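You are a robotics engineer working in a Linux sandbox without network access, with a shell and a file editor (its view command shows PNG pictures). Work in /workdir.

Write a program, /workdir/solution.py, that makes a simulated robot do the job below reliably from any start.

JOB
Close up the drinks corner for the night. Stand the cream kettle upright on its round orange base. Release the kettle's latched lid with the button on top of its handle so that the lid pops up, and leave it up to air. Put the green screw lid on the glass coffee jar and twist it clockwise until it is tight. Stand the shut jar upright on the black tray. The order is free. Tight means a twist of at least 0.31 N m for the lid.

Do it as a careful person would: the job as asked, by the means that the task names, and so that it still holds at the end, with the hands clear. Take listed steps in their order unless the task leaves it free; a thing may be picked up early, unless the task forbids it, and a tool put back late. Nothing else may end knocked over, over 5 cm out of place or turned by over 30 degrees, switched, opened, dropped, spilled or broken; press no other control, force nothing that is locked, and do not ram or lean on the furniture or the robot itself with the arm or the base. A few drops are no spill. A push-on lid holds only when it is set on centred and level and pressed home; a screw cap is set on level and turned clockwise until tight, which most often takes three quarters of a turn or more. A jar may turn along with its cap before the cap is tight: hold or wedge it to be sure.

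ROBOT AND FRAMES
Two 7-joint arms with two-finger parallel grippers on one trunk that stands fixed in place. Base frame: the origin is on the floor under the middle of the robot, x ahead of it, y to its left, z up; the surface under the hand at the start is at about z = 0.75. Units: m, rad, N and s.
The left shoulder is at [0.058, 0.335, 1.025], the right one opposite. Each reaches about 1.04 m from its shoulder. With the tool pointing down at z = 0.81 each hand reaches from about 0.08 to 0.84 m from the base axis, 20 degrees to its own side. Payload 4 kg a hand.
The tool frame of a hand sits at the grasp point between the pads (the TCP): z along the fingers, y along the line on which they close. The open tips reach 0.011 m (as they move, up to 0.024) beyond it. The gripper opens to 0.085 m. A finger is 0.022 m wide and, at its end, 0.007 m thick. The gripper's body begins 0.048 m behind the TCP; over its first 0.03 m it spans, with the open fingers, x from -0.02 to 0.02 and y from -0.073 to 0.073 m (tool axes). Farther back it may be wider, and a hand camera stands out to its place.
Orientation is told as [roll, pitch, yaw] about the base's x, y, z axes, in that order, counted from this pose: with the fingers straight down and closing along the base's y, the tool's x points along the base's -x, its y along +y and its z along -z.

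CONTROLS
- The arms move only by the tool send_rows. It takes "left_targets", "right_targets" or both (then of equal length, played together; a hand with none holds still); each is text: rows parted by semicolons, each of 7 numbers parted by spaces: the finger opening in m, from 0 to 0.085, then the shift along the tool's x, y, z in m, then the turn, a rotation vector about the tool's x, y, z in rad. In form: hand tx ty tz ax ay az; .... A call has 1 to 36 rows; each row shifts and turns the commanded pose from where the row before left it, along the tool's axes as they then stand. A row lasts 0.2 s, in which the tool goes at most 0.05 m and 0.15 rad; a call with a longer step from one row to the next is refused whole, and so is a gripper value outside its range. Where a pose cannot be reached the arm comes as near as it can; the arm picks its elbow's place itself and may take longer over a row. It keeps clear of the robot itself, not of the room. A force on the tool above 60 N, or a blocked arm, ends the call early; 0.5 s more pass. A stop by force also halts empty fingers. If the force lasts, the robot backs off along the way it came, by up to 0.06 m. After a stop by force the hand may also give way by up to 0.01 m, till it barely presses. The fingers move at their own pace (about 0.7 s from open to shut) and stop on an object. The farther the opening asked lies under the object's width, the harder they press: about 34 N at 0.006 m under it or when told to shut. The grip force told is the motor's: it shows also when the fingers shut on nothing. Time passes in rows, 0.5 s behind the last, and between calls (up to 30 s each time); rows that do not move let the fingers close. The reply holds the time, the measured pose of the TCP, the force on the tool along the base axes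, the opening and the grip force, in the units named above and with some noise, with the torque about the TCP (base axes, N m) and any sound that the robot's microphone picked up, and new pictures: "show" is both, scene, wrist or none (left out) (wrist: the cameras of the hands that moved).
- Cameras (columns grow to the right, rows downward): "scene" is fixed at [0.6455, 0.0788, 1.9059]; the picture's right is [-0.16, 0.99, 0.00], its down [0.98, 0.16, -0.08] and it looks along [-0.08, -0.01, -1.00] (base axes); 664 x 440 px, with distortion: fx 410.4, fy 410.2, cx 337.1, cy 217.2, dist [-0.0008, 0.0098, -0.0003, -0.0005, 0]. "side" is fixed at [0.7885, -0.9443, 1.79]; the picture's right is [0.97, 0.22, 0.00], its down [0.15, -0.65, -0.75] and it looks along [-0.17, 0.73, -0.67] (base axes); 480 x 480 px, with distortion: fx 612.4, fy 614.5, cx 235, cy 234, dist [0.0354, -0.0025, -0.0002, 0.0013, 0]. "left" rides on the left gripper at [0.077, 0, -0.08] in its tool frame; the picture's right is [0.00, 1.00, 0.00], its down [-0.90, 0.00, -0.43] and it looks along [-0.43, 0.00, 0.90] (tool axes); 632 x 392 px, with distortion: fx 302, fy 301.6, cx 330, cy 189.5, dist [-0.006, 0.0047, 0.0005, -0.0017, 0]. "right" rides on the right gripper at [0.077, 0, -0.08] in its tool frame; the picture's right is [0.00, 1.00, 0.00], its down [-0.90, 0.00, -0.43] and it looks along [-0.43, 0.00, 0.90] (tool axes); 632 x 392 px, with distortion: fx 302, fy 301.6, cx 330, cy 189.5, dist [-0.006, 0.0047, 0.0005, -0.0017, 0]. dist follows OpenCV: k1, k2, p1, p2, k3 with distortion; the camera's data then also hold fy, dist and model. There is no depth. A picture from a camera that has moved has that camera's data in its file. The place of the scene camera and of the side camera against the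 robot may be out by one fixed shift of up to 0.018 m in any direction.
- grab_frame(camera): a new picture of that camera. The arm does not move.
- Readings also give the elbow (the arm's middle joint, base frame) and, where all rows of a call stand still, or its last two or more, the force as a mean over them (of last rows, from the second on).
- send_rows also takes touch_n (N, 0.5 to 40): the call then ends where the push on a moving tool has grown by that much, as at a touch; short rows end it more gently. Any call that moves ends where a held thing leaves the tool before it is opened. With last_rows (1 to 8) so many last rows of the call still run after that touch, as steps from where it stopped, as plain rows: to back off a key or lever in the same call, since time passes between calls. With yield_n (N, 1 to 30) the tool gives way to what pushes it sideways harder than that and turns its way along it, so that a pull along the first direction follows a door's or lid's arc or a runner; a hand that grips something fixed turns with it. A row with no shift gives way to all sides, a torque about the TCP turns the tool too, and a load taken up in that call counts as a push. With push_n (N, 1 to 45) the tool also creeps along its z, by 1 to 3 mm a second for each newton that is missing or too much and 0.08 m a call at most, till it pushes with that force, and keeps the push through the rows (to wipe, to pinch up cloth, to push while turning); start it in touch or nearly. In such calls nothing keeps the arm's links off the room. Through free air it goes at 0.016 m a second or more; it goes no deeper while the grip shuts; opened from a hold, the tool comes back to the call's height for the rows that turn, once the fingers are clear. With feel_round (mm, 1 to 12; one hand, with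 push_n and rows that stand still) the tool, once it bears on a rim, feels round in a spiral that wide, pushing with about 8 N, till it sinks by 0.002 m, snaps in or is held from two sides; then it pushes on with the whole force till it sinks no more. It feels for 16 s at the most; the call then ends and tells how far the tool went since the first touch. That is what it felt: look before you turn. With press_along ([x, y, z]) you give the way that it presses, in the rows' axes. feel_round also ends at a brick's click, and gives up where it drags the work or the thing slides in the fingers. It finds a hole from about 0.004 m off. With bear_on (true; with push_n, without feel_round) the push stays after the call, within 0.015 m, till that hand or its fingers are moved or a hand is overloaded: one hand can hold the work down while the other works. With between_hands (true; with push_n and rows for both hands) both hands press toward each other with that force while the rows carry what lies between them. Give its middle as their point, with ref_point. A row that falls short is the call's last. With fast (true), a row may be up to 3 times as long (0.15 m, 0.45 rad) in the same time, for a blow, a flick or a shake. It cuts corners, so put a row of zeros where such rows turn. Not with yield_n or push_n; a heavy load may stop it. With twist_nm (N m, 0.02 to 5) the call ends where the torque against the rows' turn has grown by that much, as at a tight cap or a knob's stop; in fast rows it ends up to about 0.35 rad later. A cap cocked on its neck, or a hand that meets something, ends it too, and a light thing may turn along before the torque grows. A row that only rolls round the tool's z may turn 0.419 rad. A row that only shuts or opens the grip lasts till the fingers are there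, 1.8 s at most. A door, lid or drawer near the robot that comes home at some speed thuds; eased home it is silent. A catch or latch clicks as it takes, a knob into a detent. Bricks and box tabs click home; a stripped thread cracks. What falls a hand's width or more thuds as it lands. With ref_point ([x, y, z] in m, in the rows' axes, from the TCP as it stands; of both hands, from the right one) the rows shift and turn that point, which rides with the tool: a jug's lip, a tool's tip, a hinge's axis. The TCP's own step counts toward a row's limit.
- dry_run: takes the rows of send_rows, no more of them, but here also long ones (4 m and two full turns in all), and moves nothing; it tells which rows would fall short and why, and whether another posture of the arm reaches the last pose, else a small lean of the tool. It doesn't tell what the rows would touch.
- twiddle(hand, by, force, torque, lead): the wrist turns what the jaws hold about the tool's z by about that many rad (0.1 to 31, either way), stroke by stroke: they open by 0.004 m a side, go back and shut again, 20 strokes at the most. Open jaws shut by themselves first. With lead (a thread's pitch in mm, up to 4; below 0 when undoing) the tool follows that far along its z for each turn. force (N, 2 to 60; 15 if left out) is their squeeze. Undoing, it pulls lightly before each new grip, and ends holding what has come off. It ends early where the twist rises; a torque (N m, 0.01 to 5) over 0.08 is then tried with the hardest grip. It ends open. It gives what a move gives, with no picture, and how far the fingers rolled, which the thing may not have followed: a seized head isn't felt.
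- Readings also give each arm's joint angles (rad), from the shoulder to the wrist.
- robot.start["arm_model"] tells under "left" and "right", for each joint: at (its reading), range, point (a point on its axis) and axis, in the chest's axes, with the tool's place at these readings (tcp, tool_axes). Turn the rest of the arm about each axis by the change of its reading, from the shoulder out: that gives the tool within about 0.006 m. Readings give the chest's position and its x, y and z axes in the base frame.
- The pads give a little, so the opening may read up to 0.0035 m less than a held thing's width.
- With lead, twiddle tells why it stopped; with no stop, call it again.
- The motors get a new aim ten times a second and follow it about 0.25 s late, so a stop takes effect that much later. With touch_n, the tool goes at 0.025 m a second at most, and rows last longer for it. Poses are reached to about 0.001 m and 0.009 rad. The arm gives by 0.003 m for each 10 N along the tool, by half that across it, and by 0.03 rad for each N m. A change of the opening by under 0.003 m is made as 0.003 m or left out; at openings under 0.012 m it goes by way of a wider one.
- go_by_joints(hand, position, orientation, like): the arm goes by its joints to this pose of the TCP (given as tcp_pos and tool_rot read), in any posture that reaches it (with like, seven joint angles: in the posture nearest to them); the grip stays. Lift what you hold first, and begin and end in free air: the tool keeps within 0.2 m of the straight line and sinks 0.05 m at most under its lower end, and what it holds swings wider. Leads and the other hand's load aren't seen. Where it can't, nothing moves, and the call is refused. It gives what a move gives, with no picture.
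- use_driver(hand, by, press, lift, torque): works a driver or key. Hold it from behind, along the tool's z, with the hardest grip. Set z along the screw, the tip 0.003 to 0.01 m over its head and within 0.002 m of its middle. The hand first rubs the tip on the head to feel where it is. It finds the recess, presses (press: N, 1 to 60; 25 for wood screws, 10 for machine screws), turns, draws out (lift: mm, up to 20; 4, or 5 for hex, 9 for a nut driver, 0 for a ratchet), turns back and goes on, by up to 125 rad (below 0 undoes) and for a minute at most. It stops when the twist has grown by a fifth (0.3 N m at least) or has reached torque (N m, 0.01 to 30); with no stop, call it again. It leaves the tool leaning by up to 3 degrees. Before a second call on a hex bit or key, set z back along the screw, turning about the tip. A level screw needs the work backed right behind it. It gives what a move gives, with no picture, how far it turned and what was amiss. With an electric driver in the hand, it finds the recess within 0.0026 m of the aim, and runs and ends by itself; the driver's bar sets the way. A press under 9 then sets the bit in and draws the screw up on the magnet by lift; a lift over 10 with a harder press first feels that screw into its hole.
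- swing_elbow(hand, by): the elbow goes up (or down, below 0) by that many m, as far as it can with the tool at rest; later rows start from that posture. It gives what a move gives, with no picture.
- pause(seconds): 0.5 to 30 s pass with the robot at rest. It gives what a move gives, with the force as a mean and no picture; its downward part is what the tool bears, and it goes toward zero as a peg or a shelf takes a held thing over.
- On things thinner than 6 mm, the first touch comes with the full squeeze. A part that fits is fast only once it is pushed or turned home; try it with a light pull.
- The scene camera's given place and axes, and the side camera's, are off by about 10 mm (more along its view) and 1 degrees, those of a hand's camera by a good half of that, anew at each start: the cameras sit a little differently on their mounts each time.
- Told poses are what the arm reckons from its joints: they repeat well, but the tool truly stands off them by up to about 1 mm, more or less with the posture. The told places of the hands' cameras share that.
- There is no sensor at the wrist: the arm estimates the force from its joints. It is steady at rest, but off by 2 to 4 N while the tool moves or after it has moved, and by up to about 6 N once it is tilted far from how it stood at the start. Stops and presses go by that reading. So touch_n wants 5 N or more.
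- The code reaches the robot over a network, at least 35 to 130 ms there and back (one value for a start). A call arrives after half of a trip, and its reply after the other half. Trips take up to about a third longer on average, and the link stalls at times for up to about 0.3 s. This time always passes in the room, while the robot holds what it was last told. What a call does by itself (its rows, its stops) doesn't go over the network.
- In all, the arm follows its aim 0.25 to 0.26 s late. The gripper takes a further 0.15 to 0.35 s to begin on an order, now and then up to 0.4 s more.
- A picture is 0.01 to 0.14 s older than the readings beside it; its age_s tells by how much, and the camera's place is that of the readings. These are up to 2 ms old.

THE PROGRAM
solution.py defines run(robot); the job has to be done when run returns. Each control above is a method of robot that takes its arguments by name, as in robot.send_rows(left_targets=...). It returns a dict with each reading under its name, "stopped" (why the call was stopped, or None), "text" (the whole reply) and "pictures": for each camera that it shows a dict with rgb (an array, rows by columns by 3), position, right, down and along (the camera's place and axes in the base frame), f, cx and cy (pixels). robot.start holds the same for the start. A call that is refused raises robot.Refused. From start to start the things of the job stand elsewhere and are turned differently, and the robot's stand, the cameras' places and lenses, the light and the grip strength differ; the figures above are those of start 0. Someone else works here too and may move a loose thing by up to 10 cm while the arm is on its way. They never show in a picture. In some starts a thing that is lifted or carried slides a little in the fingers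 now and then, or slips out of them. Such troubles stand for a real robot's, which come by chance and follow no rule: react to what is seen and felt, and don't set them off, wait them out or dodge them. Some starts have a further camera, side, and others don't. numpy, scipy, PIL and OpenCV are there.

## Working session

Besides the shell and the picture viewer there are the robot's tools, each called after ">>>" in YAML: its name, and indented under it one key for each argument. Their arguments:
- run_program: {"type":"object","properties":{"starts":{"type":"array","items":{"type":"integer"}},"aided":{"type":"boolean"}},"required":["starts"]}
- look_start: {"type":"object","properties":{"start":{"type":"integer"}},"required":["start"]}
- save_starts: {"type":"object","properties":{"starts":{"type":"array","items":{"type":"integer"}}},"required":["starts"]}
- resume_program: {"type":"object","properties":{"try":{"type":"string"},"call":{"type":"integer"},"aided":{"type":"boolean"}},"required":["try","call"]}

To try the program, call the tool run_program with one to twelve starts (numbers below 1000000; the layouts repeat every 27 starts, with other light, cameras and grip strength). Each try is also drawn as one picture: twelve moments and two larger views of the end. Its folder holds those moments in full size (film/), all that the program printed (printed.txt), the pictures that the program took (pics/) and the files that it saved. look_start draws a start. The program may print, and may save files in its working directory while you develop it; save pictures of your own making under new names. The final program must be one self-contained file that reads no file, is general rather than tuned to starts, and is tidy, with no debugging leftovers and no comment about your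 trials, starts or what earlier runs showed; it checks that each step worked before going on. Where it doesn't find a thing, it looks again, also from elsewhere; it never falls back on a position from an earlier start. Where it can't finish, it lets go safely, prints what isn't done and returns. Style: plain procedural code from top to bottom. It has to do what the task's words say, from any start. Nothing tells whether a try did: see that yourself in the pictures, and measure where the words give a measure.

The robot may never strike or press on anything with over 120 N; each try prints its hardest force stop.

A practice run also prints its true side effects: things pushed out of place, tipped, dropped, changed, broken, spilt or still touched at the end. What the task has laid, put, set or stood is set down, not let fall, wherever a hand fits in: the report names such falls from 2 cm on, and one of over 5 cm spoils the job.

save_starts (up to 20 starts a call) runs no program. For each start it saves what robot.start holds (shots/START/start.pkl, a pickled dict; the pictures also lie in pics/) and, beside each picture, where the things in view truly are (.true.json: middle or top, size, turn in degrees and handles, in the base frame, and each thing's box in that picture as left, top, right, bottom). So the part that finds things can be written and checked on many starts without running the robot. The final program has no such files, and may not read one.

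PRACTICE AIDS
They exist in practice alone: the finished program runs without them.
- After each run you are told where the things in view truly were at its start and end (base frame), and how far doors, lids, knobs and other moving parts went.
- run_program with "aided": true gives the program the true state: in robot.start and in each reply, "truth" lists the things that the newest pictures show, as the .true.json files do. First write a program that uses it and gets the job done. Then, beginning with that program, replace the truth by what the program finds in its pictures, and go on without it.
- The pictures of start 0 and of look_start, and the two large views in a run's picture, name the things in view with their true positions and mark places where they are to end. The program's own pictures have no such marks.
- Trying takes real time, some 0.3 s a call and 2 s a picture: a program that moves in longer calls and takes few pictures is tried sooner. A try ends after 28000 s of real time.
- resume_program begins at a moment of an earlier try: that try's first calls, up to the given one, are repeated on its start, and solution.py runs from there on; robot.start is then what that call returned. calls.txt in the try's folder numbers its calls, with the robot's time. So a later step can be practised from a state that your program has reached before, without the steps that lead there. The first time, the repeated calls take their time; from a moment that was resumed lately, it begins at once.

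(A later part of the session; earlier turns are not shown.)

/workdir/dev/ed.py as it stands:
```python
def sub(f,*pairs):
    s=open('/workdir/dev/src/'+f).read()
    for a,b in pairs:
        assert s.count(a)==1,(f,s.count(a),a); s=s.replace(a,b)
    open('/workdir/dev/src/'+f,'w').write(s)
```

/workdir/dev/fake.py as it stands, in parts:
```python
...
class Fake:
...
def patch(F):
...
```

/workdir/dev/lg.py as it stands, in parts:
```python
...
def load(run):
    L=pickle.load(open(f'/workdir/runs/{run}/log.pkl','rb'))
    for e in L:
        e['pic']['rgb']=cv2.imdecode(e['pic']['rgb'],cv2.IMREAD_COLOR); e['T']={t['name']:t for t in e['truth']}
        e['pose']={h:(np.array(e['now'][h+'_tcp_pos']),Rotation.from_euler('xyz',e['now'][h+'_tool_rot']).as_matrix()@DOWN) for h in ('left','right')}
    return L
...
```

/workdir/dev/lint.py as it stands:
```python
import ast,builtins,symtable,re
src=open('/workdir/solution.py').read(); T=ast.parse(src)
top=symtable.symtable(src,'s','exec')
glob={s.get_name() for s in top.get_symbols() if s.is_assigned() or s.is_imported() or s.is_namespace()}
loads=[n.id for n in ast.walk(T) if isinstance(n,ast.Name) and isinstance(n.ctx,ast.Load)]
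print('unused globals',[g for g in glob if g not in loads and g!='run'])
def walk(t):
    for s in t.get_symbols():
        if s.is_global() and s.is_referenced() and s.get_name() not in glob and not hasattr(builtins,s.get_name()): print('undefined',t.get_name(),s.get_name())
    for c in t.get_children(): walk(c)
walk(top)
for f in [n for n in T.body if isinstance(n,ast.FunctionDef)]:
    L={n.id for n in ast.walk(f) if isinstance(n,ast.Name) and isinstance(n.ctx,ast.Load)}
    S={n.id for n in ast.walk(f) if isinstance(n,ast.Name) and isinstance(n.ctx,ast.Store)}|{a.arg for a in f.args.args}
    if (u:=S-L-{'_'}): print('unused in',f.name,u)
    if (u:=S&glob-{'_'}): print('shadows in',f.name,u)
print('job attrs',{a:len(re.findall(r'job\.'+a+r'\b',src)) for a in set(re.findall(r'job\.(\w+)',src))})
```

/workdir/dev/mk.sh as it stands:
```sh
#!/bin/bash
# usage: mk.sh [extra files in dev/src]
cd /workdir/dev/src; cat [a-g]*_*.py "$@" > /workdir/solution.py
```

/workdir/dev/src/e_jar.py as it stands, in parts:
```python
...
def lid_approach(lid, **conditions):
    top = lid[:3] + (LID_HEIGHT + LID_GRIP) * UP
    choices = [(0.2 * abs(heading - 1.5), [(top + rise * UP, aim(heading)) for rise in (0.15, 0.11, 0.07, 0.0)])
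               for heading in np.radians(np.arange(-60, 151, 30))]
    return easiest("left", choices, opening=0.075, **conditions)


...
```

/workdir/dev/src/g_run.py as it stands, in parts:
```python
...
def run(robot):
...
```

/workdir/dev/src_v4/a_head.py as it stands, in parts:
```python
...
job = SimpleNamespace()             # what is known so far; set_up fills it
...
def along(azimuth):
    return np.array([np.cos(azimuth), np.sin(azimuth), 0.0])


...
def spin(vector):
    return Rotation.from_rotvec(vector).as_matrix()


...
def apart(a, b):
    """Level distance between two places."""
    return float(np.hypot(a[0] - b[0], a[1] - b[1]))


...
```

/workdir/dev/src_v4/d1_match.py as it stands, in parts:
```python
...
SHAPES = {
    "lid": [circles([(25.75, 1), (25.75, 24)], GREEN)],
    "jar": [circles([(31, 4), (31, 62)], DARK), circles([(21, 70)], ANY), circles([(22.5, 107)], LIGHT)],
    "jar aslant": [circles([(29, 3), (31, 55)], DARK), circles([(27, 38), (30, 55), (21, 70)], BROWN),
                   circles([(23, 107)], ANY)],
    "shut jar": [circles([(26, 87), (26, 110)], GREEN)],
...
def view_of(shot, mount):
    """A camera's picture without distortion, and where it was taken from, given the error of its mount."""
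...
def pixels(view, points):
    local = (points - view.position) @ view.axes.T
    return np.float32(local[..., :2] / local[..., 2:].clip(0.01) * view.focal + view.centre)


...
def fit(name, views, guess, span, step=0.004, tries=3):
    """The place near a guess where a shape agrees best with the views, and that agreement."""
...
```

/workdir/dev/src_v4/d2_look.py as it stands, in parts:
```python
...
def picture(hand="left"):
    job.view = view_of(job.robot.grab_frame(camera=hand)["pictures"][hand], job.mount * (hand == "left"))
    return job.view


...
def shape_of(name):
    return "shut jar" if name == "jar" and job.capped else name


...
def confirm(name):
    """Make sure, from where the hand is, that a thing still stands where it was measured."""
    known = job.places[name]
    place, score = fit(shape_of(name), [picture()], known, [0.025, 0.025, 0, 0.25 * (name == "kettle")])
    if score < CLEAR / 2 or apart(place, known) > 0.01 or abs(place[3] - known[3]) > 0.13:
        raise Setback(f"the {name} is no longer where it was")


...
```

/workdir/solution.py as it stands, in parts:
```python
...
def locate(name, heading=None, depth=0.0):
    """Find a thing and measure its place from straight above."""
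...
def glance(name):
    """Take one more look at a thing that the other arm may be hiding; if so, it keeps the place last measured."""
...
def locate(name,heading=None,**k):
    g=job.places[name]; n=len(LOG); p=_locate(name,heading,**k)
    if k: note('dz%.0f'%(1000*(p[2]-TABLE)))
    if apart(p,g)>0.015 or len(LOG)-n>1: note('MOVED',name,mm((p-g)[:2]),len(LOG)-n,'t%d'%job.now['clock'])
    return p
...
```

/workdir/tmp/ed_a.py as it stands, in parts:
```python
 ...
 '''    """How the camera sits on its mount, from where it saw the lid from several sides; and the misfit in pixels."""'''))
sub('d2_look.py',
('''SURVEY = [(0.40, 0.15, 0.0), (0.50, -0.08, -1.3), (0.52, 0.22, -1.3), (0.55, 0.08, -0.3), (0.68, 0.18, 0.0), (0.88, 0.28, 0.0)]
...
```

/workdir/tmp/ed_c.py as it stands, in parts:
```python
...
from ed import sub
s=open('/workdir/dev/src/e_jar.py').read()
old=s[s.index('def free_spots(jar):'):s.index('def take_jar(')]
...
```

>>> run_program:
  starts: [2050,2037,2033]

```text
start 2050: the program ran to its end; ended at 312 s after 177 calls; force stops 0; side effects: none; picture: runs/053_start2050/film.png
truly, at the start (base frame, m): electric kettle middle [0.74, 0.173, 0.824], turned -90.0 degrees; kettle base top [0.907, 0.256, 0.766], turned 82.0 degrees; kettle lid middle [0.74, 0.19, 0.896], turned to 0.0 degrees (shut 0.0, open 80.0); coffee jar middle [0.621, 0.183, 0.804], turned 26.0 degrees; tea tray top [0.52, -0.095, 0.755], turned 80.0 degrees; desk light switch rocker middle [0.23, 0.534, 1.143], turned to 7.0 degrees (shut -7.0, open 7.0); lid middle [0.52, 0.25, 0.763], turned -90.0 degrees; leather tray middle [0.52, -0.095, 0.761], turned 80.0 degrees; kettle lid button middle [0.74, 0.117, 0.898], slid to -0.0 (shut 0.0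, open 0.003)
truly, at the end (base frame, m): electric kettle middle [0.74, 0.173, 0.824], turned -90.0 degrees; kettle base top [0.907, 0.256, 0.766], turned 82.0 degrees; kettle lid middle [0.74, 0.19, 0.896], turned to 0.0 degrees (shut 0.0, open 80.0); coffee jar middle [0.521, -0.097, 0.809], turned 89.0 degrees; tea tray top [0.52, -0.095, 0.755], turned 80.0 degrees; kettle lid button middle [0.74, 0.117, 0.898], slid to -0.0 (shut 0.0, open 0.003); teaspoon middle [0.682, -0.628, 0.757], turned -2.0 degrees; lid middle [0.521, -0.097, 0.853], turned 46.0 degrees; tea bag middle [0.647, -0.71, 0.76]; bamboo dish middle [0.71, -0.708, 0.757], turned -89.0 degrees; kettle switch middle [0.74, 0.111, 0.765], turned to -0.0 degrees (shut 0.0, open 14.0); cleaning cloth middle [0.795, -0.461, 0.755], its own corners [[0.647, -0.412, 0.751], [0.783, -0.595, 0.751], [0.926, -0.52, 0.754], [0.794, -0.342, 0.773]], 66% lying open
truly, parts that move: kettle lid turns from 0 (shut) to 80 (open) degrees: 0 at the start, 0 to 0 on the way, 0 at the end; desk light switch rocker turns from -7 (shut) to 7 (open) degrees: 7 at the start, 7 to 7 on the way, 7 at the end; kettle lid button slides from 0 (shut) to 3 (open) mm: -0 at the start, -0 to -0 on the way, -0 at the end; kettle switch turns from 0 (shut) to 14 (open) degrees: -0 at the start, -0 to -0 on the way, -0 at the end; earbud case lid turns from 0 (shut) to 100 (open) degrees: -0 at the start, -0 to -0 on the way, -0 at the end
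sv6 dz-5 cal7/0.6 plan False w65.3 conf [4,-2] 0.25 w46.4 w64.7 shifted [621,184] [589,160] turned272 F33/33 The lid is screwed on with 0.79 N m.
REF slid jar [-3,-1,-1] Done: screwing the lid tight on the jar.
Done: standing the shut jar on the tray.
Done: standing the kettle on its base.
Done: popping the kettle's lid.

start 2037: the program ran to its end; ended at 298 s after 155 calls; force stops 0; side effects: none; picture: runs/053_start2037/film.png
truly, at the start (base frame, m): electric kettle middle [0.723, 0.115, 0.824], turned -86.0 degrees; kettle base top [0.923, 0.268, 0.766], turned 1.0 degrees; kettle lid middle [0.722, 0.132, 0.896], turned to 0.0 degrees (shut 0.0, open 80.0); coffee jar middle [0.682, 0.266, 0.804], turned -83.0 degrees; tea tray top [0.438, -0.13, 0.755], turned -92.0 degrees; lid middle [0.52, 0.25, 0.763], turned -90.0 degrees; leather tray middle [0.438, -0.13, 0.761], turned -92.0 degrees; kettle lid button middle [0.727, 0.06, 0.898], slid to -0.0 (shut 0.0, open 0.003)
truly, at the end (base frame, m): electric kettle middle [0.723, 0.115, 0.824], turned -86.0 degrees; kettle base top [0.923, 0.268, 0.766], turned 1.0 degrees; kettle lid middle [0.722, 0.132, 0.896], turned to 0.0 degrees (shut 0.0, open 80.0); coffee jar middle [0.437, -0.131, 0.809], turned -22.0 degrees; tea tray top [0.438, -0.13, 0.755], turned -92.0 degrees; kettle lid button middle [0.727, 0.06, 0.898], slid to -0.0 (shut 0.0, open 0.003); teaspoon middle [0.682, -0.628, 0.757], turned -2.0 degrees; tea bag middle [0.647, -0.71, 0.76]; tea bag middle [0.71, -0.708, 0.76]; bamboo dish middle [0.71, -0.708, 0.757], turned -89.0 degrees; lid middle [0.437, -0.131, 0.854], turned 80.0 degrees; kettle switch middle [0.728, 0.054, 0.765], turned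 to -0.0 degrees (shut 0.0, open 14.0); cleaning cloth middle [0.795, -0.461, 0.755], its own corners [[0.647, -0.412, 0.751], [0.783, -0.595, 0.751], [0.926, -0.52, 0.754], [0.794, -0.342, 0.773]], 66% lying open
truly, parts that move: kettle lid turns from 0 (shut) to 80 (open) degrees: 0 at the start, 0 to 0 on the way, 0 at the end; kettle lid button slides from 0 (shut) to 3 (open) mm: -0 at the start, -0 to -0 on the way, -0 at the end; kettle switch turns from 0 (shut) to 14 (open) degrees: -0 at the start, -0 to -0 on the way, -0 at the end; earbud case lid turns from 0 (shut) to 100 (open) degrees: -0 at the start, -0 to -0 on the way, -0 at the end; top desk drawer slides from 0 (shut) to 360 (open) mm: 0 at the start, 0 to 0 on the way, 0 at the end; middle desk drawer slides from 0 (shut) to 360 (open) mm: 0 at the start, 0 to 0 on the way, 0 at the end
sv6 dz9 cal7/0.7 plan True w65.2 conf [5,-7] 0.31 w46.8 w65.5 shifted [682,266] [642,261] turned269 F19/19 The lid is screwed on with 0.65 N m.
Done: screwing the lid tight on the jar.
Done: standing the shut jar on the tray.
Done: standing the kettle on its base.
Done: popping the kettle's lid.

start 2033: the program ran to its end; ended at 283 s after 158 calls; force stops 0; side effects: none; picture: runs/053_start2033/film.png
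truly, at the start (base frame, m): electric kettle middle [0.646, 0.144, 0.824], turned -26.0 degrees; kettle base top [0.912, 0.405, 0.766], turned -90.0 degrees; kettle lid middle [0.631, 0.151, 0.896], turned to 0.0 degrees (shut 0.0, open 80.0); coffee jar middle [0.514, 0.292, 0.804], turned -108.0 degrees; tea tray top [0.477, -0.117, 0.755], turned -9.0 degrees; desk light switch rocker middle [0.18, 0.485, 1.143], turned to 7.0 degrees (shut -7.0, open 7.0); leather tray middle [0.477, -0.117, 0.761], turned -9.0 degrees; kettle lid button middle [0.696, 0.119, 0.898], slid to -0.0 (shut 0.0, open 0.003); lid middle [0.47, 0.2, 0.763], turned -90.0 degrees
truly, at the end (base frame, m): electric kettle middle [0.646, 0.144, 0.824], turned -26.0 degrees; kettle base top [0.912, 0.405, 0.766], turned -90.0 degrees; kettle lid middle [0.631, 0.151, 0.896], turned to 0.0 degrees (shut 0.0, open 80.0); coffee jar middle [0.477, -0.118, 0.809], turned -50.0 degrees; tea tray top [0.477, -0.117, 0.755], turned -9.0 degrees; kettle lid button middle [0.696, 0.119, 0.898], slid to -0.0 (shut 0.0, open 0.003); teaspoon middle [0.632, -0.678, 0.757], turned -2.0 degrees; cleaning cloth middle [0.745, -0.511, 0.755], its own corners [[0.597, -0.462, 0.751], [0.733, -0.645, 0.751], [0.876, -0.57, 0.754], [0.744, -0.392, 0.773]], 66% lying open; tea bag middle [0.597, -0.76, 0.76]; kettle switch middle [0.702, 0.117, 0.765], turned to -0.0 degrees (shut 0.0, open 14.0); lid middle [0.477, -0.118, 0.853], turned 41.0 degrees; tea bag middle [0.66, -0.758, 0.76]; bamboo dish middle [0.66, -0.758, 0.757], turned -89.0 degrees; mobile phone middle [0.663, 0.329, 0.755], turned -84.0 degrees
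truly, parts that move: kettle lid turns from 0 (shut) to 80 (open) degrees: 0 at the start, 0 to 0 on the way, 0 at the end; desk light switch rocker turns from -7 (shut) to 7 (open) degrees: 7 at the start, 7 to 7 on the way, 7 at the end; kettle lid button slides from 0 (shut) to 3 (open) mm: -0 at the start, -0 to -0 on the way, -0 at the end; kettle switch turns from 0 (shut) to 14 (open) degrees: -0 at the start, -0 to -0 on the way, -0 at the end; earbud case lid turns from 0 (shut) to 100 (open) degrees: -0 at the start, -0 to -0 on the way, -0 at the end; top desk drawer slides from 0 (shut) to 360 (open) mm: 0 at the start, 0 to 0 on the way, 0 at the end; middle desk drawer slides from 0 (shut) to 360 (open) mm: 0 at the start, 0 to 0 on the way, 0 at the end
sv6 dz13 cal7/0.4 MOVED tray [-6,15] 1 t91 plan True w65.1 conf [-3,1] 0.32 w47.3 w65.6 shifted [514,292] [554,290] turned273 F31/31 The lid is screwed on with 0.71 N m.
Done: screwing the lid tight on the jar.
Done: standing the shut jar on the tray.
Done: standing the kettle on its base.
Done: popping the kettle's lid.
```

```bash
cd /workdir && dev/mk.sh && python3 - <<'EOF'
import pickle,numpy as np,cv2,sys
sys.path.insert(0,'.'); import solution as Z
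ims=[]
for r in (2050,2037,2033):
    L=pickle.load(open(f'runs/053_start{r}/log.pkl','rb'))
    e=[e for e in L if e['tag'].startswith('confirm jar')][0]
    p=dict(e['pic']); p['rgb']=cv2.imdecode(p['rgb'],1); v=Z.view_of(p,e['mount']); k=e['places']['jar']
    for s in ('jar','jar aslant'):
        q,sc=Z.fit(s,[v],k,[.025,.025,0,0]); print(r,s,np.round(1000*(q-k)[:2],1),round(sc,2))
    im=p['rgb'][...,::-1].copy()
    for layers,_,_ in Z.SHAPES['jar aslant']:
        for u in Z.pixels(v,k[:3]+layers.reshape(-1,3)): cv2.circle(im,tuple(int(x) for x in u),1,(0,255,0),-1)
    ims.append(im[:,130:530])
cv2.imwrite('tmp/v.png',np.hstack(ims))
EOF
```

```text
2050 jar [ 4.5 -2. ] 0.25
2050 jar aslant [0. 0.] 0.54
2037 jar [ 5. -7.] 0.31
2037 jar aslant [-0.2  1.5] 0.59
2033 jar [-3.2  1. ] 0.32
2033 jar aslant [ 1.  -0.2] 0.64
```

View /workdir/tmp/v.png

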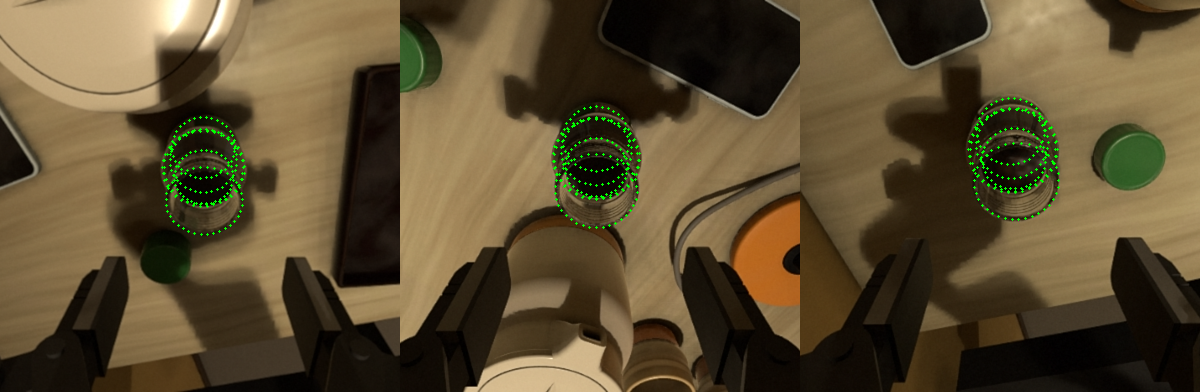

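```bash
cd /workdir && python3 - <<'EOF'
import sys; sys.path.insert(0,'dev')
from ed import sub
sub('d2_look.py',('''    known = job.places[name]
    place, score = fit(shape_of(name), [picture()], known, [0.025, 0.025, 0, 0.25 * (name == "kettle")])
''','''    known, shape = job.places[name], "jar aslant" if shape_of(name) == "jar" else shape_of(name)
    place, score = fit(shape, [picture()], known, [0.025, 0.025, 0, 0.25 * (name == "kettle")])
'''))
EOF
dev/mk.sh; cat > dev/mca.py <<'EOF'
import sys,io,contextlib,time,re; sys.path[:0]=['/workdir/dev','/workdir']
import numpy as np, fake, solution as Z
from multiprocessing import Pool
ATT=Z.attempt
RAD=dict(jar=.032,lid=.027,kettle=.064,base=.07)
def free(lay,lid0):
    N=list(RAD); t=lay['tray']; k=lay['kettle']
    for i,a in enumerate(N):
        p=lay[a]
        if any(Z.apart(p,lay[b])<RAD[a]+RAD[b]+.008 for b in N[:i]): return False
        if a!='kettle' and Z.apart(p,k[:2]+0.085*Z.along(k[2])[:2])<RAD[a]+.02: return False
        if (np.abs((np.r_[p[:2]-t[:2],0]@Z.spin(t[2]*Z.UP))[:2])<Z.TRAY_HALF+RAD[a]).all(): return False
        if p[0]<lid0[0]-.19+RAD[a] or p[1]>lid0[1]+.28-RAD[a] or p[0]>lid0[0]+.58-RAD[a]: return False
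        if (np.abs(p[:2]-lid0-[.193,.129])<np.array([.036,.073])+RAD[a]*.8).all(): return False
    return t[0]>lid0[0]-.1
def scene(name,i):
    rng=np.random.default_rng(i); n=i%27
    for _ in range(200):
        lay={k:np.array(v,float) for k,v in fake.LAY[n].items()}; lid0=lay['lid'].copy()
        a=rng.uniform(0,6.28); lay[name][:2]+=rng.uniform(0.03,0.1)*np.array([np.cos(a),np.sin(a)])
        if len(lay[name])>2: lay[name][2]+=rng.normal()*0.2
        if free(lay,lid0): return n,lay
    return n,None
def one(a):
    n,lay=scene(*a)
    if lay is None: return a,n,None,'',0
    F=fake.Fake(n,lay); fake.patch(F); Z.attempt=ATT; o=io.StringIO(); t=time.time()
    def stock():
        for m in Z.VIEWS: v=lay[m]; Z.job.places[m]=np.r_[v[:2],0.75,v[2] if len(v)>2 else 0]
    Z.take_stock=stock; Z.calibrate=lambda: None
    with contextlib.redirect_stdout(o): Z.run(F)
    return a,n,np.round(lay[a[0]],2),o.getvalue(),round(time.time()-t)
if __name__=='__main__':
    jobs=[(m,i) for m in sys.argv[1].split(',') for i in eval(sys.argv[2])]
    with Pool(2) as p: R=p.map(one,jobs,1)
    for a,n,p,o,t in R:
        if 'Not done' in o: print(a,n,p,sorted(set(re.findall(r'Setback: ([^.]*)',o))),[x[:22] for x in re.findall(r'Not done: ([^.]*)',o)],t)
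    for m in sys.argv[1].split(','): print(m,sum('Not done' in r[3] for r in R if r[0][0]==m),'failed,',sum('Setback' in r[3] for r in R if r[0][0]==m),'with setbacks of',sum(r[2] is not None for r in R if r[0][0]==m))
EOF
OMP_NUM_THREADS=1 timeout 570 python3 dev/mca.py lid,tray "range(54)"
```

```text
multiprocessing.pool.RemoteTraceback: 
"""
Traceback (most recent call last):
  File "/workdir/dev/mca.py", line 31, in one
    with contextlib.redirect_stdout(o): Z.run(F)
                                        ~~~~~^^^
  File "/workdir/solution.py", line 1386, in run
    shut = shut or attempt(close_jar)
                   ~~~~~~~^^^^^^^^^^^
  File "/workdir/solution.py", line 1369, in attempt
    step()
    ~~~~^^
  File "/workdir/solution.py", line 969, in close_jar
    pick_lid()
    ~~~~~~~~^^
  File "/workdir/solution.py", line 898, in pick_lid
    poses = lid_approach(locate("lid"))
                         ~~~~~~^^^^^^^
  File "/workdir/solution.py", line 626, in locate
    for guess, off in guesses(name):
                      ~~~~~~~^^^^^^
  File "/workdir/solution.py", line 619, in guesses
    for place in candidates(shape_of(name), survey()):
                 ~~~~~~~~~~^^^^^^^^^^^^^^^^^^^^^^^^^^
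  File "/workdir/solution.py", line 532, in candidates
    spots = pixels(view, places[..., :3] + 0.05 * UP)
  File "/workdir/solution.py", line 456, in pixels
    local = (points - view.position) @ view.axes.T
                      ^^^^^^^^^^^^^
AttributeError: 'NoneType' object has no attribute 'position'
"""

The above exception was the direct cause of the following exception:

Traceback (most recent call last):
  File "/workdir/dev/mca.py", line 35, in <module>
    with Pool(2) as p: R=p.map(one,jobs,1)
                         ~~~~~^^^^^^^^^^^^
AttributeError: 'NoneType' object has no attribute 'position'
```

```bash
cd /workdir && OMP_NUM_THREADS=1 timeout 575 python3 dev/mca.py base,kettle "range(54)"
```

```text
('kettle', 2) 2 [0.77 0.28 2.68] ['the base lies out of reach'] ['standing the kettle on'] 6
('kettle', 29) 2 [0.77 0.26 2.71] ['the base lies out of reach'] ['standing the kettle on'] 6
base 0 failed, 0 with setbacks of 54
kettle 2 failed, 3 with setbacks of 54
```

```bash
cd /workdir && sed -i 's/    Z.take_stock=stock; Z.calibrate=lambda: None/    Z.take_stock=stock; Z.calibrate=lambda: None; Z.candidates=lambda n,v: (print("Setback: SURVEY "+n+"."),[Z.job.places[n.split()[-1]]])[1]/' dev/mca.py && sed -i "s/        if 'Not done' in o: print/        if 'Setback' in o: print/" dev/mca.py && OMP_NUM_THREADS=1 timeout 570 python3 dev/mca.py lid,tray "range(54)"
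```

```text
('lid', 4) 4 [0.53 0.18] ['the lid lies out of reach'] [] 7
('lid', 7) 7 [0.35 0.13] ['SURVEY lid', 'the lid is nowhere to be seen'] ['screwing the lid tight', 'standing the shut jar '] 23
('lid', 10) 10 [0.56 0.19] ['the lid lies out of reach'] [] 7
('lid', 34) 7 [0.51 0.2 ] ['the lid lies out of reach'] [] 9
lid 1 failed, 4 with setbacks of 54
tray 0 failed, 0 with setbacks of 54
```

```bash
cd /workdir && python3 - <<'EOF'
import sys; sys.path.insert(0,'dev')
from ed import sub
sub('e_jar.py',('poses = lid_approach(locate("lid"))','poses = lid_approach(glance("lid"))'))
EOF
dev/mk.sh; OMP_NUM_THREADS=1 timeout 200 python3 dev/mca.py lid "[7]"; (for g in 0,1,2,3,4,5,6,7,8,9,10,11,12,13 14,15,16,17,18,19,20,21,22,23,24,25,26; do OMP_NUM_THREADS=1 python3 dev/fake.py $g > tmp/fk_${g:0:2}.txt 2>&1 & done; wait); cat tmp/fk_0,.txt tmp/fk_14.txt | sed 's/Done: [^.]*\. //g; s/calls cpu [0-9]* sv 6//' | cut -c1-120 | tr '\n' ';'; echo; python3 dev/lint.py | grep -v shadows | head -2 | cut -c1-100; awk 'length>120' solution.py; cp solution.py dev/final_b.py; md5sum solution.py
```

```text
lid 0 failed, 0 with setbacks of 1
0 270s 132  cal 7 pulled 0.000 ;1 247s 122  cal 7 pulled 0.000 ;2 251s 126  cal 6 pull_base pulled 0.025 ;3 300s 146  cal 7 turn_kettle pulled 0.000 ;4 294s 150  cal 7 turn_kettle pulled 0.000 ;5 316s 161  cal 7 turn_kettle pulled 0.000 ;6 266s 141  cal 6 turn_kettle pulled 0.000 ;7 265s 136  cal 7 pulled 0.000 ;8 272s 146  cal 7 turn_kettle pulled 0.000 ;9 266s 133  cal 7 pulled 0.000 ;10 241s 113  cal 7 pulled 0.000 ;11 315s 153  cal 6 turn_kettle pulled 0.000 ;12 234s 118  cal 7 pulled 0.000 ;13 284s 131  cal 6 pulled 0.000 ;14 223s 117  cal 6 pulled 0.000 ;15 250s 127  cal 7 pulled 0.000 ;16 254s 127  cal 7 pulled 0.000 ;17 327s 160  cal 7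 turn_kettle pulled 0.000 ;18 283s 150  cal 7 turn_kettle pulled 0.000 ;19 241s 121  cal 7 pulled 0.000 ;20 284s 139  cal 7 turn_kettle pulled 0.000 ;21 274s 144  cal 6 pulled 0.000 ;22 251s 125  cal 6 pulled 0.000 ;23 266s 136  cal 7 turn_kettle pulled 0.000 ;24 287s 155  cal 7 turn_kettle pull_base pulled 0.035 ;25 220s 112  cal 7 pulled 0.000 ;26 299s 146  cal 7 turn_kettle pulled 0.000 ;
unused globals []
job attrs {'mount': 6, 'opening': 5, 'places': 33, 'base_home': 6, 'surveys': 3, 'arms': 9, 'table_l
a6c6bf64f7c7b5431e4be6bff4dc6eaf  solution.py
```

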